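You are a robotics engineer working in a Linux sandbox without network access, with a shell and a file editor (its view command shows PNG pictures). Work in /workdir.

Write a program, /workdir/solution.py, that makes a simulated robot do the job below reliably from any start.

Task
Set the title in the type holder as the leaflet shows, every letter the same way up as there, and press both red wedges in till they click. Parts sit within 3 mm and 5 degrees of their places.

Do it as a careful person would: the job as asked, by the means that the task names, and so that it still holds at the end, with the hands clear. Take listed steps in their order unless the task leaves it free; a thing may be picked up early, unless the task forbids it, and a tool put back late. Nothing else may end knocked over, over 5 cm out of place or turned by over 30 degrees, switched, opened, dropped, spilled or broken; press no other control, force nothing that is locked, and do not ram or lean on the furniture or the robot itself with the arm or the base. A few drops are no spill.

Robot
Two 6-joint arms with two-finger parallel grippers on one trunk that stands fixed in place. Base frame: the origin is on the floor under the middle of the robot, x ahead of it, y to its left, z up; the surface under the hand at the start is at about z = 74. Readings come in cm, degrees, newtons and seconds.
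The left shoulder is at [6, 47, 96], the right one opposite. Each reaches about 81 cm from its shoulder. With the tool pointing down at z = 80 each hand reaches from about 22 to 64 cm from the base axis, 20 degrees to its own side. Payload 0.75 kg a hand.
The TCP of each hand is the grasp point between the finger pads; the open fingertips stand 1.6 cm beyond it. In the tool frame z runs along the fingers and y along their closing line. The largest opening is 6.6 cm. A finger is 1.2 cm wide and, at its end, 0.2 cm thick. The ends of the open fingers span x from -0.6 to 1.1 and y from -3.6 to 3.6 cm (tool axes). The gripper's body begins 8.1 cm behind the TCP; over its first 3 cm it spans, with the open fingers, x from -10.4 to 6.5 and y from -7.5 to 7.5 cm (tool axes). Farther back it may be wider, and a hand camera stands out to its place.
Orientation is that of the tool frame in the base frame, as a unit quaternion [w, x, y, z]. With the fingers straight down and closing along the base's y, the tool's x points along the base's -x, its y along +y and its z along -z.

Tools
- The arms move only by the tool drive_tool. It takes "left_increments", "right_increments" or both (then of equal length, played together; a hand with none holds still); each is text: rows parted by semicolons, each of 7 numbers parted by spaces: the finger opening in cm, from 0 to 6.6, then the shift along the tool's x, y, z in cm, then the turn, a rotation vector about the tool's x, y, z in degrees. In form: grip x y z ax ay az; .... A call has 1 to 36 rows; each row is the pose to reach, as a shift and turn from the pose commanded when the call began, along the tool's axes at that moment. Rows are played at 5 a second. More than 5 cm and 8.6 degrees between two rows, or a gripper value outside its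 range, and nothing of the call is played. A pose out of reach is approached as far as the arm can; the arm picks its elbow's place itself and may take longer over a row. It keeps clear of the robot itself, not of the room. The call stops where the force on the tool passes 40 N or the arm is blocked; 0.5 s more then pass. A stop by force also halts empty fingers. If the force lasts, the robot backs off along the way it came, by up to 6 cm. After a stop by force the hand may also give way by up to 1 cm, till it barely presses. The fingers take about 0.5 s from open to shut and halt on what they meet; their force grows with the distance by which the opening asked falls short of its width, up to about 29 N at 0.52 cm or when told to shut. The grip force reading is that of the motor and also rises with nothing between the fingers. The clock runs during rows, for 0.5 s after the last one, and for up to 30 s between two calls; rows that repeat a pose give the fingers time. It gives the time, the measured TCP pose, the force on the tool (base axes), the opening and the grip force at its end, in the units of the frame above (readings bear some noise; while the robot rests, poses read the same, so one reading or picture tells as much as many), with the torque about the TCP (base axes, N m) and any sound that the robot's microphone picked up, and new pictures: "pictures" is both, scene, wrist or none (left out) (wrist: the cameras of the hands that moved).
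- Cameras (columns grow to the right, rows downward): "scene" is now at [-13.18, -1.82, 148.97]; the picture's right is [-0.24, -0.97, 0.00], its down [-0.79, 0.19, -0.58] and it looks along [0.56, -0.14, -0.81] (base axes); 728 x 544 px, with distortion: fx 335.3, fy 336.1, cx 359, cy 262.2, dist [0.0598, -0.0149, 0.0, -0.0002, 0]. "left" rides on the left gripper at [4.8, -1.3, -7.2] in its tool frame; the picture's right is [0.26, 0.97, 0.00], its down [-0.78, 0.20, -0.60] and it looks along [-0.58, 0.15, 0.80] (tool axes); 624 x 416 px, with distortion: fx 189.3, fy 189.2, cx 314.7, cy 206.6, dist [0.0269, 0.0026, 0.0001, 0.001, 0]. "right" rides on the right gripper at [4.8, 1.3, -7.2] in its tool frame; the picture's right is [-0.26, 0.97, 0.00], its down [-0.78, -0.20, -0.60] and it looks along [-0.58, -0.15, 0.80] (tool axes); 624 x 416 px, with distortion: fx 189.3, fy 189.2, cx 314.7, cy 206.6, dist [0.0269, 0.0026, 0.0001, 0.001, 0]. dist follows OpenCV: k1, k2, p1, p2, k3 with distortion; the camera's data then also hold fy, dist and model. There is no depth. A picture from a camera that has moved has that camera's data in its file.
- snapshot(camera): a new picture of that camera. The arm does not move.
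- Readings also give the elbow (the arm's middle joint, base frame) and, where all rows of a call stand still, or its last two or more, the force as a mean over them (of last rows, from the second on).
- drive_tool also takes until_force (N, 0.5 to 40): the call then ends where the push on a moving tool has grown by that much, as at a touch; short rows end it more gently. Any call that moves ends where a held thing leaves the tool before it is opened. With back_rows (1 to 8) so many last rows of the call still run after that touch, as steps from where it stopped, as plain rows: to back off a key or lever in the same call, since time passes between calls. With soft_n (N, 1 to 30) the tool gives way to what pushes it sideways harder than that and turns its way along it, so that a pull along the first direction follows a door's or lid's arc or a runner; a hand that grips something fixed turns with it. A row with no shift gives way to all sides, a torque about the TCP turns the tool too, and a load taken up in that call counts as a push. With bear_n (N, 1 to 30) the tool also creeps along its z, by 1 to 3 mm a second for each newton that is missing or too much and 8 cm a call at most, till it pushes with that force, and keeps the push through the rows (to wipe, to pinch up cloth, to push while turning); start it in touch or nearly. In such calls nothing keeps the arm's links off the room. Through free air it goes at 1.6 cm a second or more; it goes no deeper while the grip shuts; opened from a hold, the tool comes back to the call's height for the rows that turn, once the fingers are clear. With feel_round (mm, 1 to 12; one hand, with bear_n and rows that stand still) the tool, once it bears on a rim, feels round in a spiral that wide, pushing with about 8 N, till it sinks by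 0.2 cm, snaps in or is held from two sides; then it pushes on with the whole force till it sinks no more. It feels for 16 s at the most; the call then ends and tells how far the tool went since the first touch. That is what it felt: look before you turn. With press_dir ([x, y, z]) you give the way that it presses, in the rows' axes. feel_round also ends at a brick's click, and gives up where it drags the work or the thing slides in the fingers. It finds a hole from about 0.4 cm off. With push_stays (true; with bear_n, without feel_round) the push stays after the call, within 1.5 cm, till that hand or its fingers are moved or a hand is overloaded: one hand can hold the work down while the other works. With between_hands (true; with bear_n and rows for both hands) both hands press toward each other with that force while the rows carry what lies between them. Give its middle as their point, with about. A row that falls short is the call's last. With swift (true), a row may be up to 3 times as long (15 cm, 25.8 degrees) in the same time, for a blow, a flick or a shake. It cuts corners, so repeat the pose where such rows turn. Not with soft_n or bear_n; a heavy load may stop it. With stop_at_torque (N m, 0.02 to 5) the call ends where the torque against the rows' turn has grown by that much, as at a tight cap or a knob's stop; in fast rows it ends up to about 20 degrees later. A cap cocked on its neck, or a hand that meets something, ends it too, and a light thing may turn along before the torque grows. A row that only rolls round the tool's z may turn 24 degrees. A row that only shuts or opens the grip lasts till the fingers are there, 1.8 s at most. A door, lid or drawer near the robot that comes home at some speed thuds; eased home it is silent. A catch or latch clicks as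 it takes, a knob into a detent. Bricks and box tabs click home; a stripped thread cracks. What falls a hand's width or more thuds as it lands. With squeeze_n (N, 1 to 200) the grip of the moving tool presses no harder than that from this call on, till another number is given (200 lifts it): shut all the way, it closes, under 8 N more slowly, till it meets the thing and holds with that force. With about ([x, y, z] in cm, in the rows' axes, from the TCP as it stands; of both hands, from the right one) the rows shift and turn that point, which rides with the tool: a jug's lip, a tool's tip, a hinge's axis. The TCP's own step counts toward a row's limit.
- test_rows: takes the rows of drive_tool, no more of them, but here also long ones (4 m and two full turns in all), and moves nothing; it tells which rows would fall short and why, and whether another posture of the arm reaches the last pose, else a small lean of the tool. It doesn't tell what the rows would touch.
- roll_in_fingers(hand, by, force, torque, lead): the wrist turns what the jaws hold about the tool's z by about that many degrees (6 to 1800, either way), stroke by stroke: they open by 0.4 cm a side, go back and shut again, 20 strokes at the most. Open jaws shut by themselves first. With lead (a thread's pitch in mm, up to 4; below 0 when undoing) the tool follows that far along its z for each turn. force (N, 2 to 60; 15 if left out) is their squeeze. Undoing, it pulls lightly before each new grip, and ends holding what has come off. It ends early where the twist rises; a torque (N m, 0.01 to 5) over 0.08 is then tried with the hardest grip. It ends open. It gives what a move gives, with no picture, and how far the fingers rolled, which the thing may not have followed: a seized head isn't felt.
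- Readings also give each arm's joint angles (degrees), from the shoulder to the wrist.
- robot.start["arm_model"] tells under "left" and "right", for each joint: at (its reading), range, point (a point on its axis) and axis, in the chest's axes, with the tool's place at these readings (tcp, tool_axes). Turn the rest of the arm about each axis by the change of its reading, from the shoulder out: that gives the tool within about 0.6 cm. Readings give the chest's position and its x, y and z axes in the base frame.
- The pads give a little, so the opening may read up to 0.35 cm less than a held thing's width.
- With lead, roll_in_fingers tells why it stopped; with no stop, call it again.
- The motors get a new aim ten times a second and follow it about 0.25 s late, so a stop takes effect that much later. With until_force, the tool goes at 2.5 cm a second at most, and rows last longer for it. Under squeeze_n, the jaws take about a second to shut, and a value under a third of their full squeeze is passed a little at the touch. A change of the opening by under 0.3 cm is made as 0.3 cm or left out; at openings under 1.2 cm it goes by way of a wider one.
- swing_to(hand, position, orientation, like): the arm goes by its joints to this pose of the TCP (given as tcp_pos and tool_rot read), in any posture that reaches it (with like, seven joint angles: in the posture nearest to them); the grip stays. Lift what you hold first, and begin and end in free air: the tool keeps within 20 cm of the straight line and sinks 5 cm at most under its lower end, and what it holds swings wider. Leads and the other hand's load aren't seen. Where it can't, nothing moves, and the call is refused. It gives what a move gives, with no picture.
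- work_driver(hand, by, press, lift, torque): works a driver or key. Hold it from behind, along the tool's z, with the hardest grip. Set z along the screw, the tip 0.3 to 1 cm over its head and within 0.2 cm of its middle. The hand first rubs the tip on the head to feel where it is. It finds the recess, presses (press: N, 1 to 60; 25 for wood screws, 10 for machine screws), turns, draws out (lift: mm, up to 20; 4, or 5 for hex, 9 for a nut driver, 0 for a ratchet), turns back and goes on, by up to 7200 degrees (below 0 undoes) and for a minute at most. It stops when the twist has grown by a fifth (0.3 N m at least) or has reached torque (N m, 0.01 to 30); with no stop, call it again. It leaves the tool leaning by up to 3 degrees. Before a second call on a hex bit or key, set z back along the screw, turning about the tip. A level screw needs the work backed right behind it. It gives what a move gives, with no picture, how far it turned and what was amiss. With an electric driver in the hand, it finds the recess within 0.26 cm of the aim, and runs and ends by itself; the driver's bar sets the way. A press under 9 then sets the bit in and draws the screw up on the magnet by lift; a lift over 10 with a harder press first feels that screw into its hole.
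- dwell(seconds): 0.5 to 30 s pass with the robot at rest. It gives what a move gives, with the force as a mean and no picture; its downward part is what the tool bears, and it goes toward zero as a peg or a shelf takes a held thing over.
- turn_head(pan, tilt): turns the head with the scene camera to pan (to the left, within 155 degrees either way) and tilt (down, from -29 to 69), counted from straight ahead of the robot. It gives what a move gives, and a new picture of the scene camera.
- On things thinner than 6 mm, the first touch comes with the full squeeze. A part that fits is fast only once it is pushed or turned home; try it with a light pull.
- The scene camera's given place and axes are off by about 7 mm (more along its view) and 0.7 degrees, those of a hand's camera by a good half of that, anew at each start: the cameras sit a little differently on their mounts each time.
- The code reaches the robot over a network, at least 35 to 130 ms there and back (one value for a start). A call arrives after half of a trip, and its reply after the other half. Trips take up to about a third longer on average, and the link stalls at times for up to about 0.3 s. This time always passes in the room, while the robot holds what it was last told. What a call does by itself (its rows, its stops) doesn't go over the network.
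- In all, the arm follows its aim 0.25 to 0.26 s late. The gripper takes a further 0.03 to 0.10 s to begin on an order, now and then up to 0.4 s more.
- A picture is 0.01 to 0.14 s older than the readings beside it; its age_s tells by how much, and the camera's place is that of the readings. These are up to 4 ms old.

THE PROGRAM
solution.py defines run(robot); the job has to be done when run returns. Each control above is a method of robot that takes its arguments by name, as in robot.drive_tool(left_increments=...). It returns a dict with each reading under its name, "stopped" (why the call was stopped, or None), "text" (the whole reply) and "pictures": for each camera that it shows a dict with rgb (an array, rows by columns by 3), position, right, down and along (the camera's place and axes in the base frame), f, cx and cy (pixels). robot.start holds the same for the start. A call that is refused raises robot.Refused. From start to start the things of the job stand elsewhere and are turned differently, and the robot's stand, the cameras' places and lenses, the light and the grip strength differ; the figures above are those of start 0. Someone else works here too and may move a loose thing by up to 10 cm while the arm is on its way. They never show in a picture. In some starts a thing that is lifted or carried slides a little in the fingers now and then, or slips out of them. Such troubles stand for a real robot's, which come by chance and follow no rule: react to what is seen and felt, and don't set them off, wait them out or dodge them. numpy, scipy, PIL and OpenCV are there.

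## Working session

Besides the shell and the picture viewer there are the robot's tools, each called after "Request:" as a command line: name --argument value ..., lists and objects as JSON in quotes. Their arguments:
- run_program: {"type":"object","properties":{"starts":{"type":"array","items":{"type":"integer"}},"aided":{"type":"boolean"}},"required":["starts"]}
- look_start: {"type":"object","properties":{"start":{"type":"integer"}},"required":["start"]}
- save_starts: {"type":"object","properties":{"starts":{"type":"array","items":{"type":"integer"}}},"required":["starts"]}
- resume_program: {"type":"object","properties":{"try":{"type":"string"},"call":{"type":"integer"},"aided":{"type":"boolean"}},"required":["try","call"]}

Start 0 reads:
time_s: 0.0
left_tcp_pos: [38.1, 16.88, 97.55]
left_tool_rot: [-0.009, 0.001, 1.0, 0.007]
left_ft_force: [0.7, 0.5, 0.7]
left_wrist_torque: [0.0, -0.03, 0.01]
left_finger_gap: 6.59
left_grip_force: 0.0
left_joint angles: [43.1, 18.0, 0.0, 82.0, 0.1, 81.4, 42.9]
left_elbow: [16.9, 36.81, 122.7]
right_tcp_pos: [37.24, -18.84, 97.74]
right_tool_rot: [-0.008, -0.002, 1.0, -0.007]
right_ft_force: [0.5, 1.1, 0.8]
right_wrist_torque: [0.02, -0.03, 0.0]
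right_finger_gap: 6.59
right_grip_force: 0.1
right_joint angles: [42.0, 14.1, 0.0, 87.3, 0.0, 79.9, 41.8]
right_elbow: [15.71, -38.21, 123.61]
chest position: [-0.01, -0.0, 95.99]
chest axes: [[1.0, -0.0002, 0.0], [0.0002, 1.0, 0.0], [0.0, 0.0, 1.0]]
head pan, tilt: [-13.6, 54.5]
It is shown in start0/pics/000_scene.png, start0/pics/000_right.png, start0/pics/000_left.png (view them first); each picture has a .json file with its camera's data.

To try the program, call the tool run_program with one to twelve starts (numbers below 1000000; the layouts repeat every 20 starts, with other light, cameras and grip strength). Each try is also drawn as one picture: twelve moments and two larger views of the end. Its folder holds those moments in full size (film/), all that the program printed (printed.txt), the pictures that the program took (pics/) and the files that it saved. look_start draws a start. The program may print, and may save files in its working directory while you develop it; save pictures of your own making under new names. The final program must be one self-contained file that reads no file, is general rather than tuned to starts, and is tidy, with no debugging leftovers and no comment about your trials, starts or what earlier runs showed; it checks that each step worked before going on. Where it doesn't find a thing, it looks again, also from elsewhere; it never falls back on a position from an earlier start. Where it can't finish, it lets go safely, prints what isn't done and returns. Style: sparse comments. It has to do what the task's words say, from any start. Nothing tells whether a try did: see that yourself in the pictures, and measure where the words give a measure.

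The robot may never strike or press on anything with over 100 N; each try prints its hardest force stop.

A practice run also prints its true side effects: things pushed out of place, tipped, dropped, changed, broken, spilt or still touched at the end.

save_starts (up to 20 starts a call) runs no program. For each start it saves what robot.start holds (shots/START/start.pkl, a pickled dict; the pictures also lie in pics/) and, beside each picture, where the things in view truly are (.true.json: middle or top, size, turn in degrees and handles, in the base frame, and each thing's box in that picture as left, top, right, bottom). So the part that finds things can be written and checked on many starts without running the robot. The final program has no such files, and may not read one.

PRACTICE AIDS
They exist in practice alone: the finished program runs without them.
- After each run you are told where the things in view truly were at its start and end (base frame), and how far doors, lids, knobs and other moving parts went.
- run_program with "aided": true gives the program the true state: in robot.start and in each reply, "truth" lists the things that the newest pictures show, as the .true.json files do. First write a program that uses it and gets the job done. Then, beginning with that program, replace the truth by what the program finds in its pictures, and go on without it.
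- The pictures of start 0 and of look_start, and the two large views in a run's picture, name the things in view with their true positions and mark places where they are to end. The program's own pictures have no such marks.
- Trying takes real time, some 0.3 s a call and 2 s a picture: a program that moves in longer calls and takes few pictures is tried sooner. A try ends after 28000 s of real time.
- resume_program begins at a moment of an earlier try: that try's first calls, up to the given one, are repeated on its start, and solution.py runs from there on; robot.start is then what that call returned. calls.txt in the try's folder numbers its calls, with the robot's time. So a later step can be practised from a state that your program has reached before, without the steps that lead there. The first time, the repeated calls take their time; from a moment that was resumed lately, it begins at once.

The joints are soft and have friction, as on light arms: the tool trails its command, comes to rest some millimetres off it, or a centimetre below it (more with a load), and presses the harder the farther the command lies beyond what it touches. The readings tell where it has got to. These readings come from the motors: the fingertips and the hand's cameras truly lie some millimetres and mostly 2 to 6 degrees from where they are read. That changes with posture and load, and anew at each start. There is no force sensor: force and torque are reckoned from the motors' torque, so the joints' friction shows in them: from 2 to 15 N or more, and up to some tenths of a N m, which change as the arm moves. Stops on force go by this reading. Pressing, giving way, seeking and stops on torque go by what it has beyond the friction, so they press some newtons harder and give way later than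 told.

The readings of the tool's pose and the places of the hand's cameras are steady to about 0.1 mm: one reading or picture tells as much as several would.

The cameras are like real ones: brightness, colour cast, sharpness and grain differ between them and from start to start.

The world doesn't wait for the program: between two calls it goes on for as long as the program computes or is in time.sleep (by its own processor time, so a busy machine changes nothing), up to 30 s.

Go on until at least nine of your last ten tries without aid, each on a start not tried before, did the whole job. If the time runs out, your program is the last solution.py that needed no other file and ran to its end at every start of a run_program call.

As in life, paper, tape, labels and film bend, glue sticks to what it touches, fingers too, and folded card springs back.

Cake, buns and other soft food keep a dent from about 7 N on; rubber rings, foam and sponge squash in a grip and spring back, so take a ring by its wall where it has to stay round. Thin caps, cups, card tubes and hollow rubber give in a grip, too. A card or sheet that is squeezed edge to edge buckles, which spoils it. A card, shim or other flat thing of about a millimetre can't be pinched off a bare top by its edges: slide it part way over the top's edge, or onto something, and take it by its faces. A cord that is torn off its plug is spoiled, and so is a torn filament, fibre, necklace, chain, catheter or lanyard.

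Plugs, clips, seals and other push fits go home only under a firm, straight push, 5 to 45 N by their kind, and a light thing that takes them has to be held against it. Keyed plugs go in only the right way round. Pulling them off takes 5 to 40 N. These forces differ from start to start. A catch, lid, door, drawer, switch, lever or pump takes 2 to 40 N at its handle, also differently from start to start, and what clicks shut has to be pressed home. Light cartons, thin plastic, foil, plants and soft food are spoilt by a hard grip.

```bash
cd /workdir; ls -laR . | head -50; cat start0/pics/*.json; nproc; free -g; python3 -c "import cv2, scipy, numpy; print(cv2.__version__, scipy.__version__, numpy.__version__)"; python3 --version
```

```text
.:
total 16
drwxr-xr-x  4 agent agent 4096 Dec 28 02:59 .
drwxr-xr-x 22 root  root  4096 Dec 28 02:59 ..
drwxr-xr-x  2 agent agent 4096 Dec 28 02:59 pics
drwxr-xr-x  3 agent agent 4096 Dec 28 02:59 start0

./pics:
total 8
drwxr-xr-x 2 agent agent 4096 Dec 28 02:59 .
drwxr-xr-x 4 agent agent 4096 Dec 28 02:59 ..

./start0:
total 12
drwxr-xr-x 3 agent agent 4096 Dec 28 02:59 .
drwxr-xr-x 4 agent agent 4096 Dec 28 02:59 ..
drwxr-xr-x 2 agent agent 4096 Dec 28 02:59 pics

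./start0/pics:
total 1264
drwxr-xr-x 2 agent agent   4096 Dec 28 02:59 .
drwxr-xr-x 3 agent agent   4096 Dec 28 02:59 ..
-rw-r--r-- 1 agent agent    271 Jan  1  1970 000_left.json
-rw-r--r-- 1 agent agent 369729 Jan  1  1970 000_left.png
-rw-r--r-- 1 agent agent    273 Jan  1  1970 000_right.json
-rw-r--r-- 1 agent agent 337886 Jan  1  1970 000_right.png
-rw-r--r-- 1 agent agent    273 Jan  1  1970 000_scene.json
-rw-r--r-- 1 agent agent 557650 Jan  1  1970 000_scene.png
{"position": [33.47, 15.5, 104.87], "right": [-0.2529, 0.9673, 0.0195], "down": [0.7859, 0.1936, 0.5872], "along": [0.5642, 0.1638, -0.8092], "f": 189.3, "cx": 314.7, "cy": 206.6, "fy": 189.2, "dist": [0.0269, 0.0026, 0.0001, 0.001, 0], "model": "radial", "age_s": 0.039}{"position": [32.58, -17.37, 105.03], "right": [0.2523, 0.9675, -0.017], "down": [0.7855, -0.1946, 0.5875], "along": [0.5652, -0.1616, -0.809], "f": 189.3, "cx": 314.7, "cy": 206.6, "fy": 189.2, "dist": [0.0269, 0.0026, 0.0001, 0.001, 0], "model": "radial", "age_s": 0.045}{"position": [-13.18, -1.82, 148.97], "right": [-0.2362, -0.9717, 0.0], "down": [-0.7908, 0.1922, -0.5811], "along": [0.5646, -0.1372, -0.8139], "f": 335.3, "cx": 359.0, "cy": 262.2, "fy": 336.1, "dist": [0.0598, -0.0149, 0.0, -0.0002, 0], "model": "radial", "age_s": 0.05}2
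               total        used        free      shared  buff/cache   available
Mem:               3           0           3           0           0           3
Swap:              0           0           0
4.12.0 1.16.1 2.3.5
Python 3.13.15
```

View /workdir/start0/pics/000_scene.png

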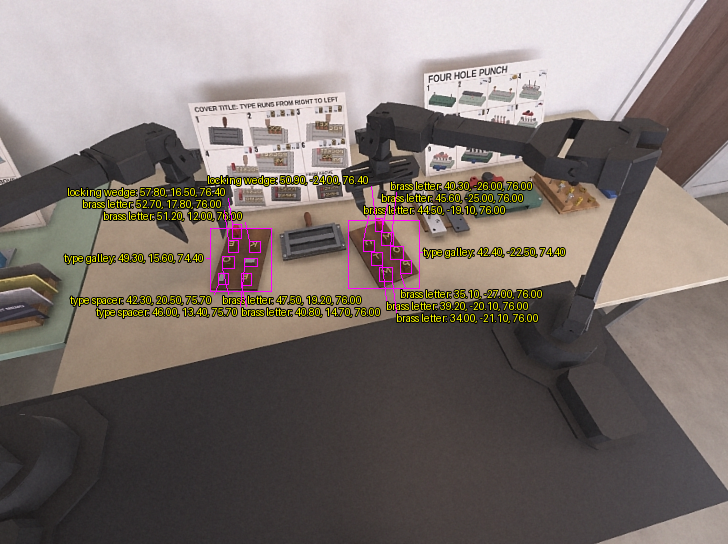

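View /workdir/start0/pics/000_right.png

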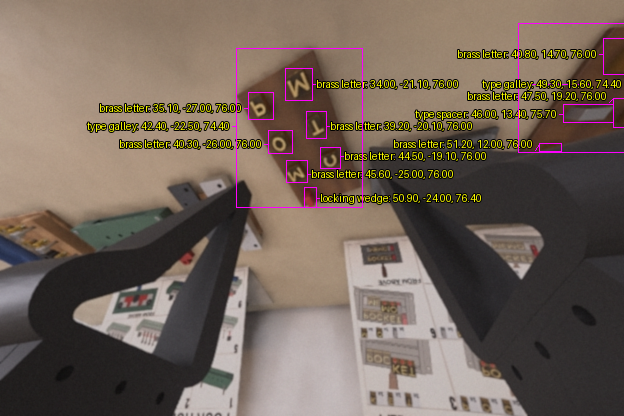

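View /workdir/start0/pics/000_left.png

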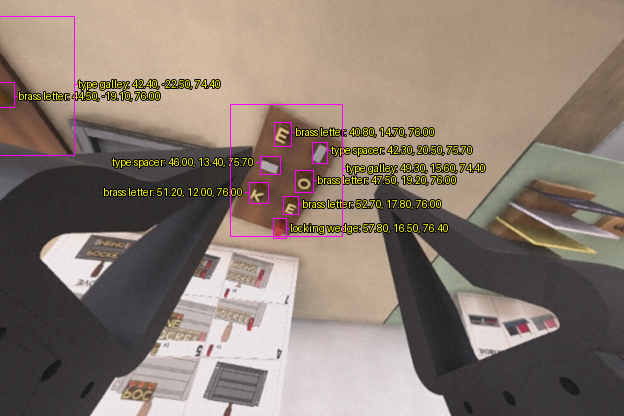

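Request:
save_starts --starts '[0,1,2,3,4,5,6,7,8,9,10,11,12,13,14,15,16,17,18,19]'

```text
shots/0: start.pkl, pics/000_scene.true.json, pics/000_right.true.json, pics/000_left.true.json
shots/1: start.pkl, pics/000_scene.true.json, pics/000_right.true.json, pics/000_left.true.json
shots/2: start.pkl, pics/000_scene.true.json, pics/000_right.true.json, pics/000_left.true.json
shots/3: start.pkl, pics/000_scene.true.json, pics/000_right.true.json, pics/000_left.true.json
shots/4: start.pkl, pics/000_scene.true.json, pics/000_right.true.json, pics/000_left.true.json
shots/5: start.pkl, pics/000_scene.true.json, pics/000_right.true.json, pics/000_left.true.json
shots/6: start.pkl, pics/000_scene.true.json, pics/000_right.true.json, pics/000_left.true.json
shots/7: start.pkl, pics/000_scene.true.json, pics/000_right.true.json, pics/000_left.true.json
shots/8: start.pkl, pics/000_scene.true.json, pics/000_right.true.json, pics/000_left.true.json
shots/9: start.pkl, pics/000_scene.true.json, pics/000_right.true.json, pics/000_left.true.json
shots/10: start.pkl, pics/000_scene.true.json, pics/000_right.true.json, pics/000_left.true.json
shots/11: start.pkl, pics/000_scene.true.json, pics/000_right.true.json, pics/000_left.true.json
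shots/12: start.pkl, pics/000_scene.true.json, pics/000_right.true.json, pics/000_left.true.json
shots/13: start.pkl, pics/000_scene.true.json, pics/000_right.true.json, pics/000_left.true.json
shots/14: start.pkl, pics/000_scene.true.json, pics/000_right.true.json, pics/000_left.true.json
shots/15: start.pkl, pics/000_scene.true.json, pics/000_right.true.json, pics/000_left.true.json
shots/16: start.pkl, pics/000_scene.true.json, pics/000_right.true.json, pics/000_left.true.json
shots/17: start.pkl, pics/000_scene.true.json, pics/000_right.true.json, pics/000_left.true.json
shots/18: start.pkl, pics/000_scene.true.json, pics/000_right.true.json, pics/000_left.true.json
shots/19: start.pkl, pics/000_scene.true.json, pics/000_right.true.json, pics/000_left.true.json
```

```bash
cd /workdir; ls -la shots/0 shots/0/pics; cat shots/0/pics/000_scene.true.json; echo; python3 -c "
import pickle
s=pickle.load(open('shots/0/start.pkl','rb'))
for k,v in s.items():
    if k=='pictures':
        for c,p in v.items(): print(c,{a:(b if a!='rgb' else b.shape) for a,b in p.items()})
    else: print(k,repr(v))
"
```

```text
shots/0:
total 2700
drwxr-xr-x  3 agent agent    4096 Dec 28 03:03 .
drwxr-xr-x 22 agent agent    4096 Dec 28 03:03 ..
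drwxr-xr-x  2 agent agent    4096 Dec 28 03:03 pics
-rw-r--r--  1 agent agent 2750662 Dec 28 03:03 start.pkl

shots/0/pics:
total 1272
drwxr-xr-x 2 agent agent   4096 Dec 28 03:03 .
drwxr-xr-x 3 agent agent   4096 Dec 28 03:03 ..
-rw-r--r-- 1 agent agent    271 Jan  1  1970 000_left.json
-rw-r--r-- 1 agent agent 370468 Jan  1  1970 000_left.png
-rw-r--r-- 1 agent agent   2471 Jan  1  1970 000_left.true.json
-rw-r--r-- 1 agent agent    273 Jan  1  1970 000_right.json
-rw-r--r-- 1 agent agent 329292 Jan  1  1970 000_right.png
-rw-r--r-- 1 agent agent   2555 Jan  1  1970 000_right.true.json
-rw-r--r-- 1 agent agent    273 Jan  1  1970 000_scene.json
-rw-r--r-- 1 agent agent 564584 Jan  1  1970 000_scene.png
-rw-r--r-- 1 agent agent   2649 Jan  1  1970 000_scene.true.json
{"time_s": 0.0, "things": [{"name": "brass letter", "centre": [35.1, -27.0, 76.0], "size": [1.7, 2.5, 2.3], "yaw": -79.0, "tilt": 0, "foot_top_z": [74.8, 77.1], "box": [400, 260, 411, 273]}, {"name": "brass letter", "centre": [47.5, 19.2, 76.0], "size": [2.2, 2.5, 2.3], "yaw": -101.0, "tilt": 0, "foot_top_z": [74.8, 77.1], "box": [222, 256, 234, 268]}, {"name": "brass letter", "centre": [44.5, -19.1, 76.0], "size": [2.0, 2.5, 2.3], "yaw": 9.0, "tilt": 0, "foot_top_z": [74.8, 77.1], "box": [363, 240, 374, 251]}, {"name": "brass letter", "centre": [51.2, 12.0, 76.0], "size": [1.9, 2.5, 2.3], "yaw": -110.0, "tilt": 0, "foot_top_z": [74.8, 77.1], "box": [249, 241, 260, 252]}, {"name": "brass letter", "centre": [40.8, 14.7, 76.0], "size": [1.6, 2.5, 2.3], "yaw": -105.0, "tilt": 0, "foot_top_z": [74.8, 77.1], "box": [241, 273, 251, 285]}, {"name": "brass letter", "centre": [39.2, -20.1, 76.0], "size": [1.8, 2.5, 2.3], "yaw": -76.0, "tilt": 0, "foot_top_z": [74.8, 77.1], "box": [371, 252, 382, 265]}, {"name": "type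 spacer", "centre": [46.0, 13.4, 75.7], "size": [1.3, 2.5, 1.9], "yaw": 169.0, "tilt": 0, "foot_top_z": [74.8, 76.7], "box": [244, 258, 257, 266]}, {"name": "brass letter", "centre": [34.0, -21.1, 76.0], "size": [2.4, 2.5, 2.3], "yaw": -77.0, "tilt": 0, "foot_top_z": [74.8, 77.1], "box": [379, 267, 392, 281]}, {"name": "brass letter", "centre": [52.7, 17.8, 76.0], "size": [1.6, 2.5, 2.3], "yaw": -105.0, "tilt": 0, "foot_top_z": [74.8, 77.1], "box": [228, 240, 238, 252]}, {"name": "brass letter", "centre": [45.6, -25.0, 76.0], "size": [2.4, 2.5, 2.3], "yaw": -74.0, "tilt": 0, "foot_top_z": [74.8, 77.1], "box": [381, 232, 393, 245]}, {"name": "brass letter", "centre": [40.3, -26.0, 76.0], "size": [2.2, 2.5, 2.3], "yaw": 13.0, "tilt": 0, "foot_top_z": [74.8, 77.1], "box": [390, 246, 403, 259]}, {"name": "type spacer", "centre": [42.3, 20.5, 75.7], "size": [1.3, 2.5, 1.9], "yaw": -105.0, "tilt": 0, "foot_top_z": [74.8, 76.7], "box": [218, 273, 228, 284]}, {"name": "locking wedge", "centre": [57.8, 16.5, 76.4], "size": [1.4, 2.5, 3.3], "yaw": -109.0, "tilt": 0, "foot_top_z": [74.8, 78.1], "box": [232, 224, 241, 238]}, {"name": "locking wedge", "centre": [50.9, -24.0, 76.4], "size": [1.4, 2.5, 3.3], "yaw": -79.0, "tilt": 0, "foot_top_z": [74.8, 78.1], "box": [375, 218, 382, 231]}, {"name": "type galley", "centre": [42.4, -22.5, 74.4], "size": [12.0, 21.0, 0.8], "yaw": -79.0, "tilt": 0, "foot_top_z": [74.0, 74.8], "box": [348, 220, 419, 288]}, {"name": "type galley", "centre": [49.3, 15.6, 74.4], "size": [12.0, 21.0, 0.8], "yaw": -105.0, "tilt": 0, "foot_top_z": [74.0, 74.8], "box": [210, 228, 271, 291]}]}
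stopped None
text 'time_s: 0.0\nleft_tcp_pos: [38.1, 16.88, 97.55]\nleft_tool_rot: [-0.009, 0.001, 1.0, 0.007]\nleft_ft_force: [0.7, 0.5, 0.7]\nleft_wrist_torque: [0.0, -0.03, 0.01]\nleft_finger_gap: 6.59\nleft_grip_force: 0.0\nleft_joint angles: [43.1, 18.0, 0.0, 82.0, 0.1, 81.4, 42.9]\nleft_elbow: [16.9, 36.81, 122.7]\nright_tcp_pos: [37.24, -18.84, 97.74]\nright_tool_rot: [-0.008, -0.002, 1.0, -0.007]\nright_ft_force: [0.5, 1.1, 0.8]\nright_wrist_torque: [0.02, -0.03, 0.0]\nright_finger_gap: 6.59\nright_grip_force: 0.1\nright_joint angles: [42.0, 14.1, 0.0, 87.3, 0.0, 79.9, 41.8]\nright_elbow: [15.71, -38.21, 123.61]\nchest position: [-0.01, -0.0, 95.99]\nchest axes: [[1.0, -0.0002, 0.0], [0.0002, 1.0, 0.0], [0.0, 0.0, 1.0]]\nhead pan, tilt: [-13.6, 54.5]'
time_s 0.0
left_tcp_pos [38.1, 16.88, 97.55]
left_tool_rot [-0.009, 0.001, 1.0, 0.007]
left_ft_force [0.7, 0.5, 0.7]
left_wrist_torque [0.0, -0.03, 0.01]
left_finger_gap 6.59
left_grip_force 0.0
left_joint angles [43.1, 18.0, 0.0, 82.0, 0.1, 81.4, 42.9]
left_elbow [16.9, 36.81, 122.7]
right_tcp_pos [37.24, -18.84, 97.74]
right_tool_rot [-0.008, -0.002, 1.0, -0.007]
right_ft_force [0.5, 1.1, 0.8]
right_wrist_torque [0.02, -0.03, 0.0]
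right_finger_gap 6.59
right_grip_force 0.1
right_joint angles [42.0, 14.1, 0.0, 87.3, 0.0, 79.9, 41.8]
right_elbow [15.71, -38.21, 123.61]
chest position [-0.01, -0.0, 95.99]
chest axes [[1.0, -0.0002, 0.0], [0.0002, 1.0, 0.0], [0.0, 0.0, 1.0]]
head pan, tilt [-13.6, 54.5]
scene {'position': array([-13.18,  -1.82, 148.97]), 'right': array([-0.2362, -0.9717,  0.    ]), 'down': array([-0.7908,  0.1922, -0.5811]), 'along': array([ 0.5646, -0.1372, -0.8139]), 'f': 335.3, 'cx': 359.0, 'cy': 262.2, 'fy': 336.1, 'dist': array([ 0.0598, -0.0149,  0.    , -0.0002,  0.    ]), 'model': 'radial', 'age_s': 0.05, 'rgb': (544, 728, 3)}
right {'position': array([ 32.58, -17.37, 105.03]), 'right': array([ 0.2523,  0.9675, -0.017 ]), 'down': array([ 0.7855, -0.1946,  0.5875]), 'along': array([ 0.5652, -0.1616, -0.809 ]), 'f': 189.3, 'cx': 314.7, 'cy': 206.6, 'fy': 189.2, 'dist': array([0.0269, 0.0026, 0.0001, 0.001 , 0.    ]), 'model': 'radial', 'age_s': 0.045, 'rgb': (416, 624, 3)}
left {'position': array([ 33.47,  15.5 , 104.87]), 'right': array([-0.2529,  0.9673,  0.0195]), 'down': array([0.7859, 0.1936, 0.5872]), 'along': array([ 0.5642,  0.1638, -0.8092]), 'f': 189.3, 'cx': 314.7, 'cy': 206.6, 'fy': 189.2, 'dist': array([0.0269, 0.0026, 0.0001, 0.001 , 0.    ]), 'model': 'radial', 'age_s': 0.039, 'rgb': (416, 624, 3)}
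arm_model {'left': {'at': [43.12, 17.96, 0.0, 81.99, 0.09, 81.39, 42.94], 'range': [[-175.0, 175.0], [-104.0, 70.0], [0.0, 0.0], [2.0, 178.0], [-175.0, 175.0], [-105.0, 126.0], [-175.0, 175.0]], 'point': [[6.0, 47.0, -4.81], [6.0, 47.0, 0.0], [6.0, 47.0, 0.0], [16.89, 36.8, 26.7], [31.26, 23.34, 23.24], [38.45, 16.6, 21.52], [38.26, 16.76, 11.04]], 'axis': [[0.0, 0.0, -1.0], [0.6836, 0.7299, 0.0], [0.0, 0.0, 0.0], [0.6836, 0.7299, 0.0], [-0.7189, 0.6733, 0.1728], [0.6834, 0.7301, -0.0016], [0.0182, -0.0148, 0.9997]], 'slides': [False, False, False, False, False, False, False], 'tcp': [38.1, 16.9, 1.55], 'tool_axes': [[-0.9998, 0.0021, 0.0175], [0.0024, 0.9999, 0.0148], [-0.0174, 0.0148, -0.9997]]}, 'right': {'at': [42.05, 14.13, 0.0, 87.27, 0.03, 79.87, 41.75], 'range': [[-175.0, 175.0], [-104.0, 70.0], [0.0, 0.0], [2.0, 178.0], [-175.0, 175.0], [-105.0, 126.0], [-175.0, 175.0]], 'point': [[6.0, -47.0, -4.8], [6.0, -47.0, 0.0], [6.0, -47.0, 0.0], [15.73, -38.23, 27.64], [30.29, -25.1, 23.68], [37.57, -18.53, 21.71], [37.39, -18.68, 11.23]], 'axis': [[0.0, 0.0, 1.0], [-0.6697, 0.7426, 0.0], [0.0, 0.0, 0.0], [-0.6697, 0.7426, 0.0], [0.728, 0.6565, -0.1977], [-0.6696, 0.7427, 0.0005], [-0.0169, -0.0146, -0.9998]], 'slides': [False, False, False, False, False, False, False], 'tcp': [37.24, -18.82, 1.74], 'tool_axes': [[-0.9999, -0.0041, 0.0162], [-0.0044, 0.9999, -0.0145], [-0.0161, -0.0146, -0.9998]]}}
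```

```bash
cd /workdir; mkdir -p v; python3 -c "
import cv2
im=cv2.imread('shots/0/pics/000_scene.png')
c=im[80:310,170:450]
cv2.imwrite('v/a.png',cv2.resize(c,None,fx=5,fy=5,interpolation=cv2.INTER_CUBIC))
"
```

```text
(no output)
```

View /workdir/v/a.png

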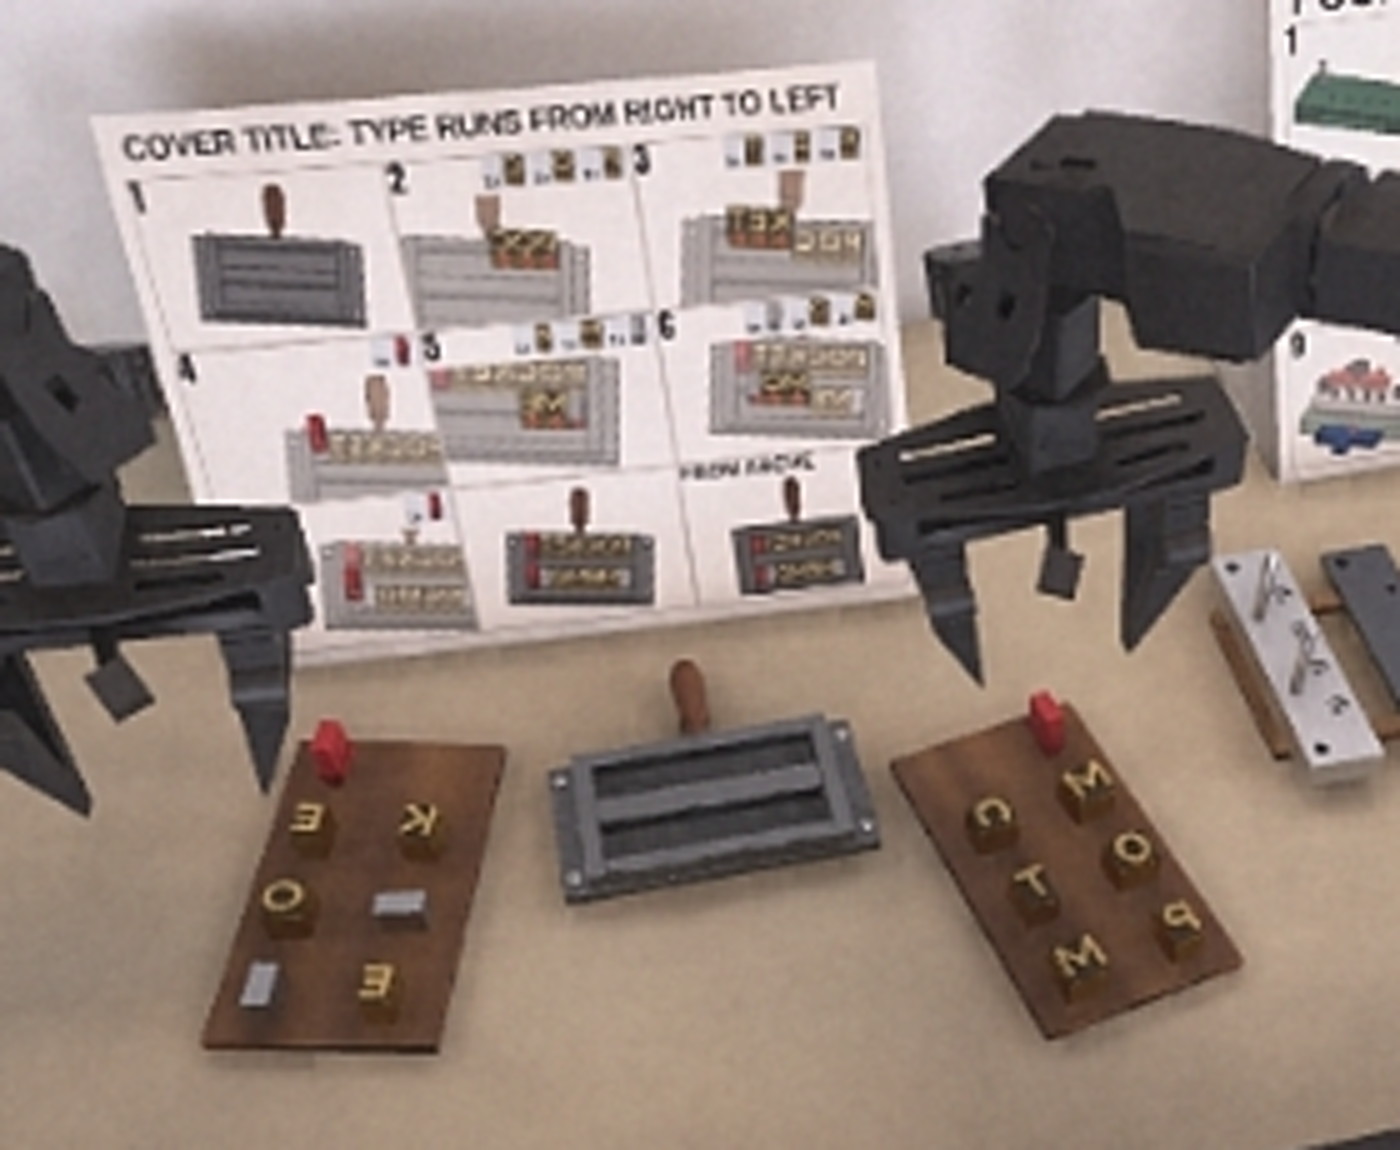

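```bash
cd /workdir; python3 -c "
import cv2, numpy as np
for g in range(0,20,4):
    ims=[cv2.imread(f'shots/{i}/pics/000_scene.png') for i in range(g,g+4)]
    for k,im in enumerate(ims): cv2.putText(im,str(g+k),(10,30),0,1,(0,0,255),2)
    cv2.imwrite(f'v/g{g}.png',np.vstack([np.hstack(ims[:2]),np.hstack(ims[2:])]))
import json
for i in range(20):
    t=json.load(open(f'shots/{i}/pics/000_scene.true.json'))['things']
    print(i,len(t),sorted([x['size'][0] for x in t if x['name']=='brass letter']),[(x['name'][:8],x['size']) for x in t if x['name']!='brass letter'], [(x['centre'],x['yaw']) for x in t if x['name']=='type galley'])
"
```

```text
0 16 [1.6, 1.6, 1.7, 1.8, 1.9, 2.0, 2.2, 2.2, 2.4, 2.4] [('type spa', [1.3, 2.5, 1.9]), ('type spa', [1.3, 2.5, 1.9]), ('locking ', [1.4, 2.5, 3.3]), ('locking ', [1.4, 2.5, 3.3]), ('type gal', [12.0, 21.0, 0.8]), ('type gal', [12.0, 21.0, 0.8])] [([42.4, -22.5, 74.4], -79.0), ([49.3, 15.6, 74.4], -105.0)]
1 16 [1.6, 1.6, 1.7, 1.8, 1.9, 2.0, 2.2, 2.2, 2.4, 2.4] [('type spa', [1.3, 2.5, 1.9]), ('type spa', [1.3, 2.5, 1.9]), ('locking ', [1.4, 2.5, 3.3]), ('locking ', [1.4, 2.5, 3.3]), ('type gal', [12.0, 21.0, 0.8]), ('type gal', [12.0, 21.0, 0.8])] [([39.5, 14.2, 74.4], -79.0), ([52.8, -26.0, 74.4], -92.0)]
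2 16 [1.6, 1.6, 1.7, 1.8, 1.9, 2.0, 2.2, 2.2, 2.4, 2.4] [('type spa', [1.3, 2.5, 1.9]), ('type spa', [1.3, 2.5, 1.9]), ('locking ', [1.4, 2.5, 3.3]), ('locking ', [1.4, 2.5, 3.3]), ('front co', [12.7, 0.2, 7.6]), ('ruled bl', [12.7, 0.4, 7.6])] []
3 16 [1.6, 1.6, 1.7, 1.8, 1.9, 2.0, 2.2, 2.2, 2.4, 2.4] [('type spa', [1.3, 2.5, 1.9]), ('type spa', [1.3, 2.5, 1.9]), ('locking ', [1.4, 2.5, 3.3]), ('locking ', [1.4, 2.5, 3.3]), ('type gal', [12.0, 21.0, 0.8]), ('type gal', [12.0, 21.0, 0.8])] [([43.1, 12.2, 74.4], -79.0), ([48.4, -22.4, 74.4], -73.0)]
4 16 [1.6, 1.6, 1.7, 1.8, 1.9, 2.0, 2.2, 2.2, 2.4, 2.4] [('type spa', [1.3, 2.5, 1.9]), ('type spa', [1.3, 2.5, 1.9]), ('locking ', [1.4, 2.5, 3.3]), ('locking ', [1.4, 2.5, 3.3]), ('type gal', [12.0, 21.0, 0.8]), ('type gal', [12.0, 21.0, 0.8])] [([41.2, -22.1, 74.4], -118.0), ([53.7, 15.6, 74.4], -82.0)]
5 16 [1.6, 1.6, 1.7, 1.8, 1.9, 2.0, 2.2, 2.2, 2.4, 2.4] [('type spa', [1.3, 2.5, 1.9]), ('type spa', [1.3, 2.5, 1.9]), ('locking ', [1.4, 2.5, 3.3]), ('locking ', [1.4, 2.5, 3.3]), ('type gal', [12.0, 21.0, 0.8]), ('type gal', [12.0, 21.0, 0.8])] [([45.9, -21.8, 74.4], -112.0), ([46.0, 15.0, 74.4], -85.0)]
6 16 [1.6, 1.6, 1.7, 1.8, 1.9, 2.0, 2.2, 2.2, 2.4, 2.4] [('type spa', [1.3, 2.5, 1.9]), ('type spa', [1.3, 2.5, 1.9]), ('locking ', [1.4, 2.5, 3.3]), ('locking ', [1.4, 2.5, 3.3]), ('type gal', [12.0, 21.0, 0.8]), ('type gal', [12.0, 21.0, 0.8])] [([49.1, 12.5, 74.4], -97.0), ([54.6, -22.1, 74.4], -74.0)]
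7 16 [1.6, 1.6, 1.7, 1.8, 1.9, 2.0, 2.2, 2.2, 2.4, 2.4] [('type spa', [1.3, 2.5, 1.9]), ('type spa', [1.3, 2.5, 1.9]), ('locking ', [1.4, 2.5, 3.3]), ('locking ', [1.4, 2.5, 3.3]), ('type gal', [12.0, 21.0, 0.8]), ('type gal', [12.0, 21.0, 0.8])] [([43.6, -21.0, 74.4], -81.0), ([46.2, 16.5, 74.4], -89.0)]
8 16 [1.6, 1.6, 1.7, 1.8, 1.9, 2.0, 2.2, 2.2, 2.4, 2.4] [('type spa', [1.3, 2.5, 1.9]), ('type spa', [1.3, 2.5, 1.9]), ('locking ', [1.4, 2.5, 3.3]), ('locking ', [1.4, 2.5, 3.3]), ('type gal', [12.0, 21.0, 0.8]), ('type gal', [12.0, 21.0, 0.8])] [([43.1, -22.9, 74.4], -70.0), ([49.0, 16.8, 74.4], -112.0)]
9 16 [1.6, 1.6, 1.7, 1.8, 1.9, 2.0, 2.2, 2.2, 2.4, 2.4] [('type spa', [1.3, 2.5, 1.9]), ('type spa', [1.3, 2.5, 1.9]), ('locking ', [1.4, 2.5, 3.3]), ('locking ', [1.4, 2.5, 3.3]), ('type gal', [12.0, 21.0, 0.8]), ('type gal', [12.0, 21.0, 0.8])] [([41.4, 15.6, 74.4], -63.0), ([53.5, -23.9, 74.4], -63.0)]
10 16 [1.6, 1.6, 1.7, 1.8, 1.9, 2.0, 2.2, 2.2, 2.4, 2.4] [('type spa', [1.3, 2.5, 1.9]), ('type spa', [1.3, 2.5, 1.9]), ('locking ', [1.4, 2.5, 3.3]), ('locking ', [1.4, 2.5, 3.3]), ('type gal', [12.0, 21.0, 0.8]), ('guide bl', [18.0, 4.4, 7.0])] [([49.8, -25.2, 74.4], -94.0)]
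11 16 [1.6, 1.6, 1.7, 1.8, 1.9, 2.0, 2.2, 2.2, 2.4, 2.4] [('type spa', [1.3, 2.5, 1.9]), ('type spa', [1.3, 2.5, 1.9]), ('locking ', [1.4, 2.5, 3.3]), ('locking ', [1.4, 2.5, 3.3]), ('type gal', [12.0, 21.0, 0.8]), ('punch pi', [1.4, 1.4, 4.9])] [([46.3, 17.4, 74.4], -76.0)]
12 16 [1.6, 1.6, 1.7, 1.8, 1.9, 2.0, 2.2, 2.2, 2.4, 2.4] [('type spa', [1.3, 2.5, 1.9]), ('type spa', [1.3, 2.5, 1.9]), ('locking ', [1.4, 2.5, 3.3]), ('locking ', [1.4, 2.5, 3.3]), ('type gal', [12.0, 21.0, 0.8]), ('type gal', [12.0, 21.0, 0.8])] [([44.8, 16.0, 74.4], -58.0), ([39.4, -21.8, 74.4], -124.0)]
13 16 [1.6, 1.6, 1.7, 1.8, 1.9, 2.0, 2.2, 2.2, 2.4, 2.4] [('type spa', [1.3, 2.5, 1.9]), ('type spa', [1.3, 2.5, 1.9]), ('locking ', [1.4, 2.5, 3.3]), ('locking ', [1.4, 2.5, 3.3]), ('type gal', [12.0, 21.0, 0.8]), ('type gal', [12.0, 21.0, 0.8])] [([41.7, -19.8, 74.4], -100.0), ([46.7, 13.9, 74.4], -92.0)]
14 16 [1.6, 1.6, 1.7, 1.8, 1.9, 2.0, 2.2, 2.2, 2.4, 2.4] [('type spa', [1.3, 2.5, 1.9]), ('type spa', [1.3, 2.5, 1.9]), ('locking ', [1.4, 2.5, 3.3]), ('locking ', [1.4, 2.5, 3.3]), ('punch pi', [1.4, 1.4, 4.9]), ('parts bo', [13.6, 17.6, 2.8])] []
15 16 [1.6, 1.6, 1.7, 1.8, 1.9, 2.0, 2.2, 2.2, 2.4, 2.4] [('type spa', [1.3, 2.5, 1.9]), ('type spa', [1.3, 2.5, 1.9]), ('locking ', [1.4, 2.5, 3.3]), ('locking ', [1.4, 2.5, 3.3]), ('type gal', [12.0, 21.0, 0.8]), ('type gal', [12.0, 21.0, 0.8])] [([41.0, -18.1, 74.4], -124.0), ([48.8, 14.7, 74.4], -79.0)]
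16 16 [1.6, 1.6, 1.7, 1.8, 1.9, 2.0, 2.2, 2.2, 2.4, 2.4] [('type spa', [1.3, 2.5, 1.9]), ('type spa', [1.3, 2.5, 1.9]), ('locking ', [1.4, 2.5, 3.3]), ('locking ', [1.4, 2.5, 3.3]), ('type gal', [12.0, 21.0, 0.8]), ('guide bl', [18.0, 4.4, 7.0])] [([48.1, -26.1, 74.4], -74.0)]
17 16 [1.6, 1.6, 1.7, 1.8, 1.9, 2.0, 2.2, 2.2, 2.4, 2.4] [('type spa', [1.3, 2.5, 1.9]), ('type spa', [1.3, 2.5, 1.9]), ('locking ', [1.4, 2.5, 3.3]), ('locking ', [1.4, 2.5, 3.3]), ('type gal', [12.0, 21.0, 0.8]), ('type gal', [12.0, 21.0, 0.8])] [([46.6, 16.9, 74.4], -81.0), ([43.7, -24.4, 74.4], -80.0)]
18 16 [1.6, 1.6, 1.7, 1.8, 1.9, 2.0, 2.2, 2.2, 2.4, 2.4] [('type spa', [1.3, 2.5, 1.9]), ('type spa', [1.3, 2.5, 1.9]), ('locking ', [1.4, 2.5, 3.3]), ('locking ', [1.4, 2.5, 3.3]), ('type gal', [12.0, 21.0, 0.8]), ('guide bl', [18.0, 4.4, 7.0])] [([48.7, -25.5, 74.4], -85.0)]
19 16 [1.6, 1.6, 1.7, 1.8, 1.9, 2.0, 2.2, 2.2, 2.4, 2.4] [('type spa', [1.3, 2.5, 1.9]), ('type spa', [1.3, 2.5, 1.9]), ('locking ', [1.4, 2.5, 3.3]), ('locking ', [1.4, 2.5, 3.3]), ('type gal', [12.0, 21.0, 0.8]), ('type gal', [12.0, 21.0, 0.8])] [([47.5, -22.1, 74.4], -78.0), ([55.2, 16.8, 74.4], -96.0)]
```

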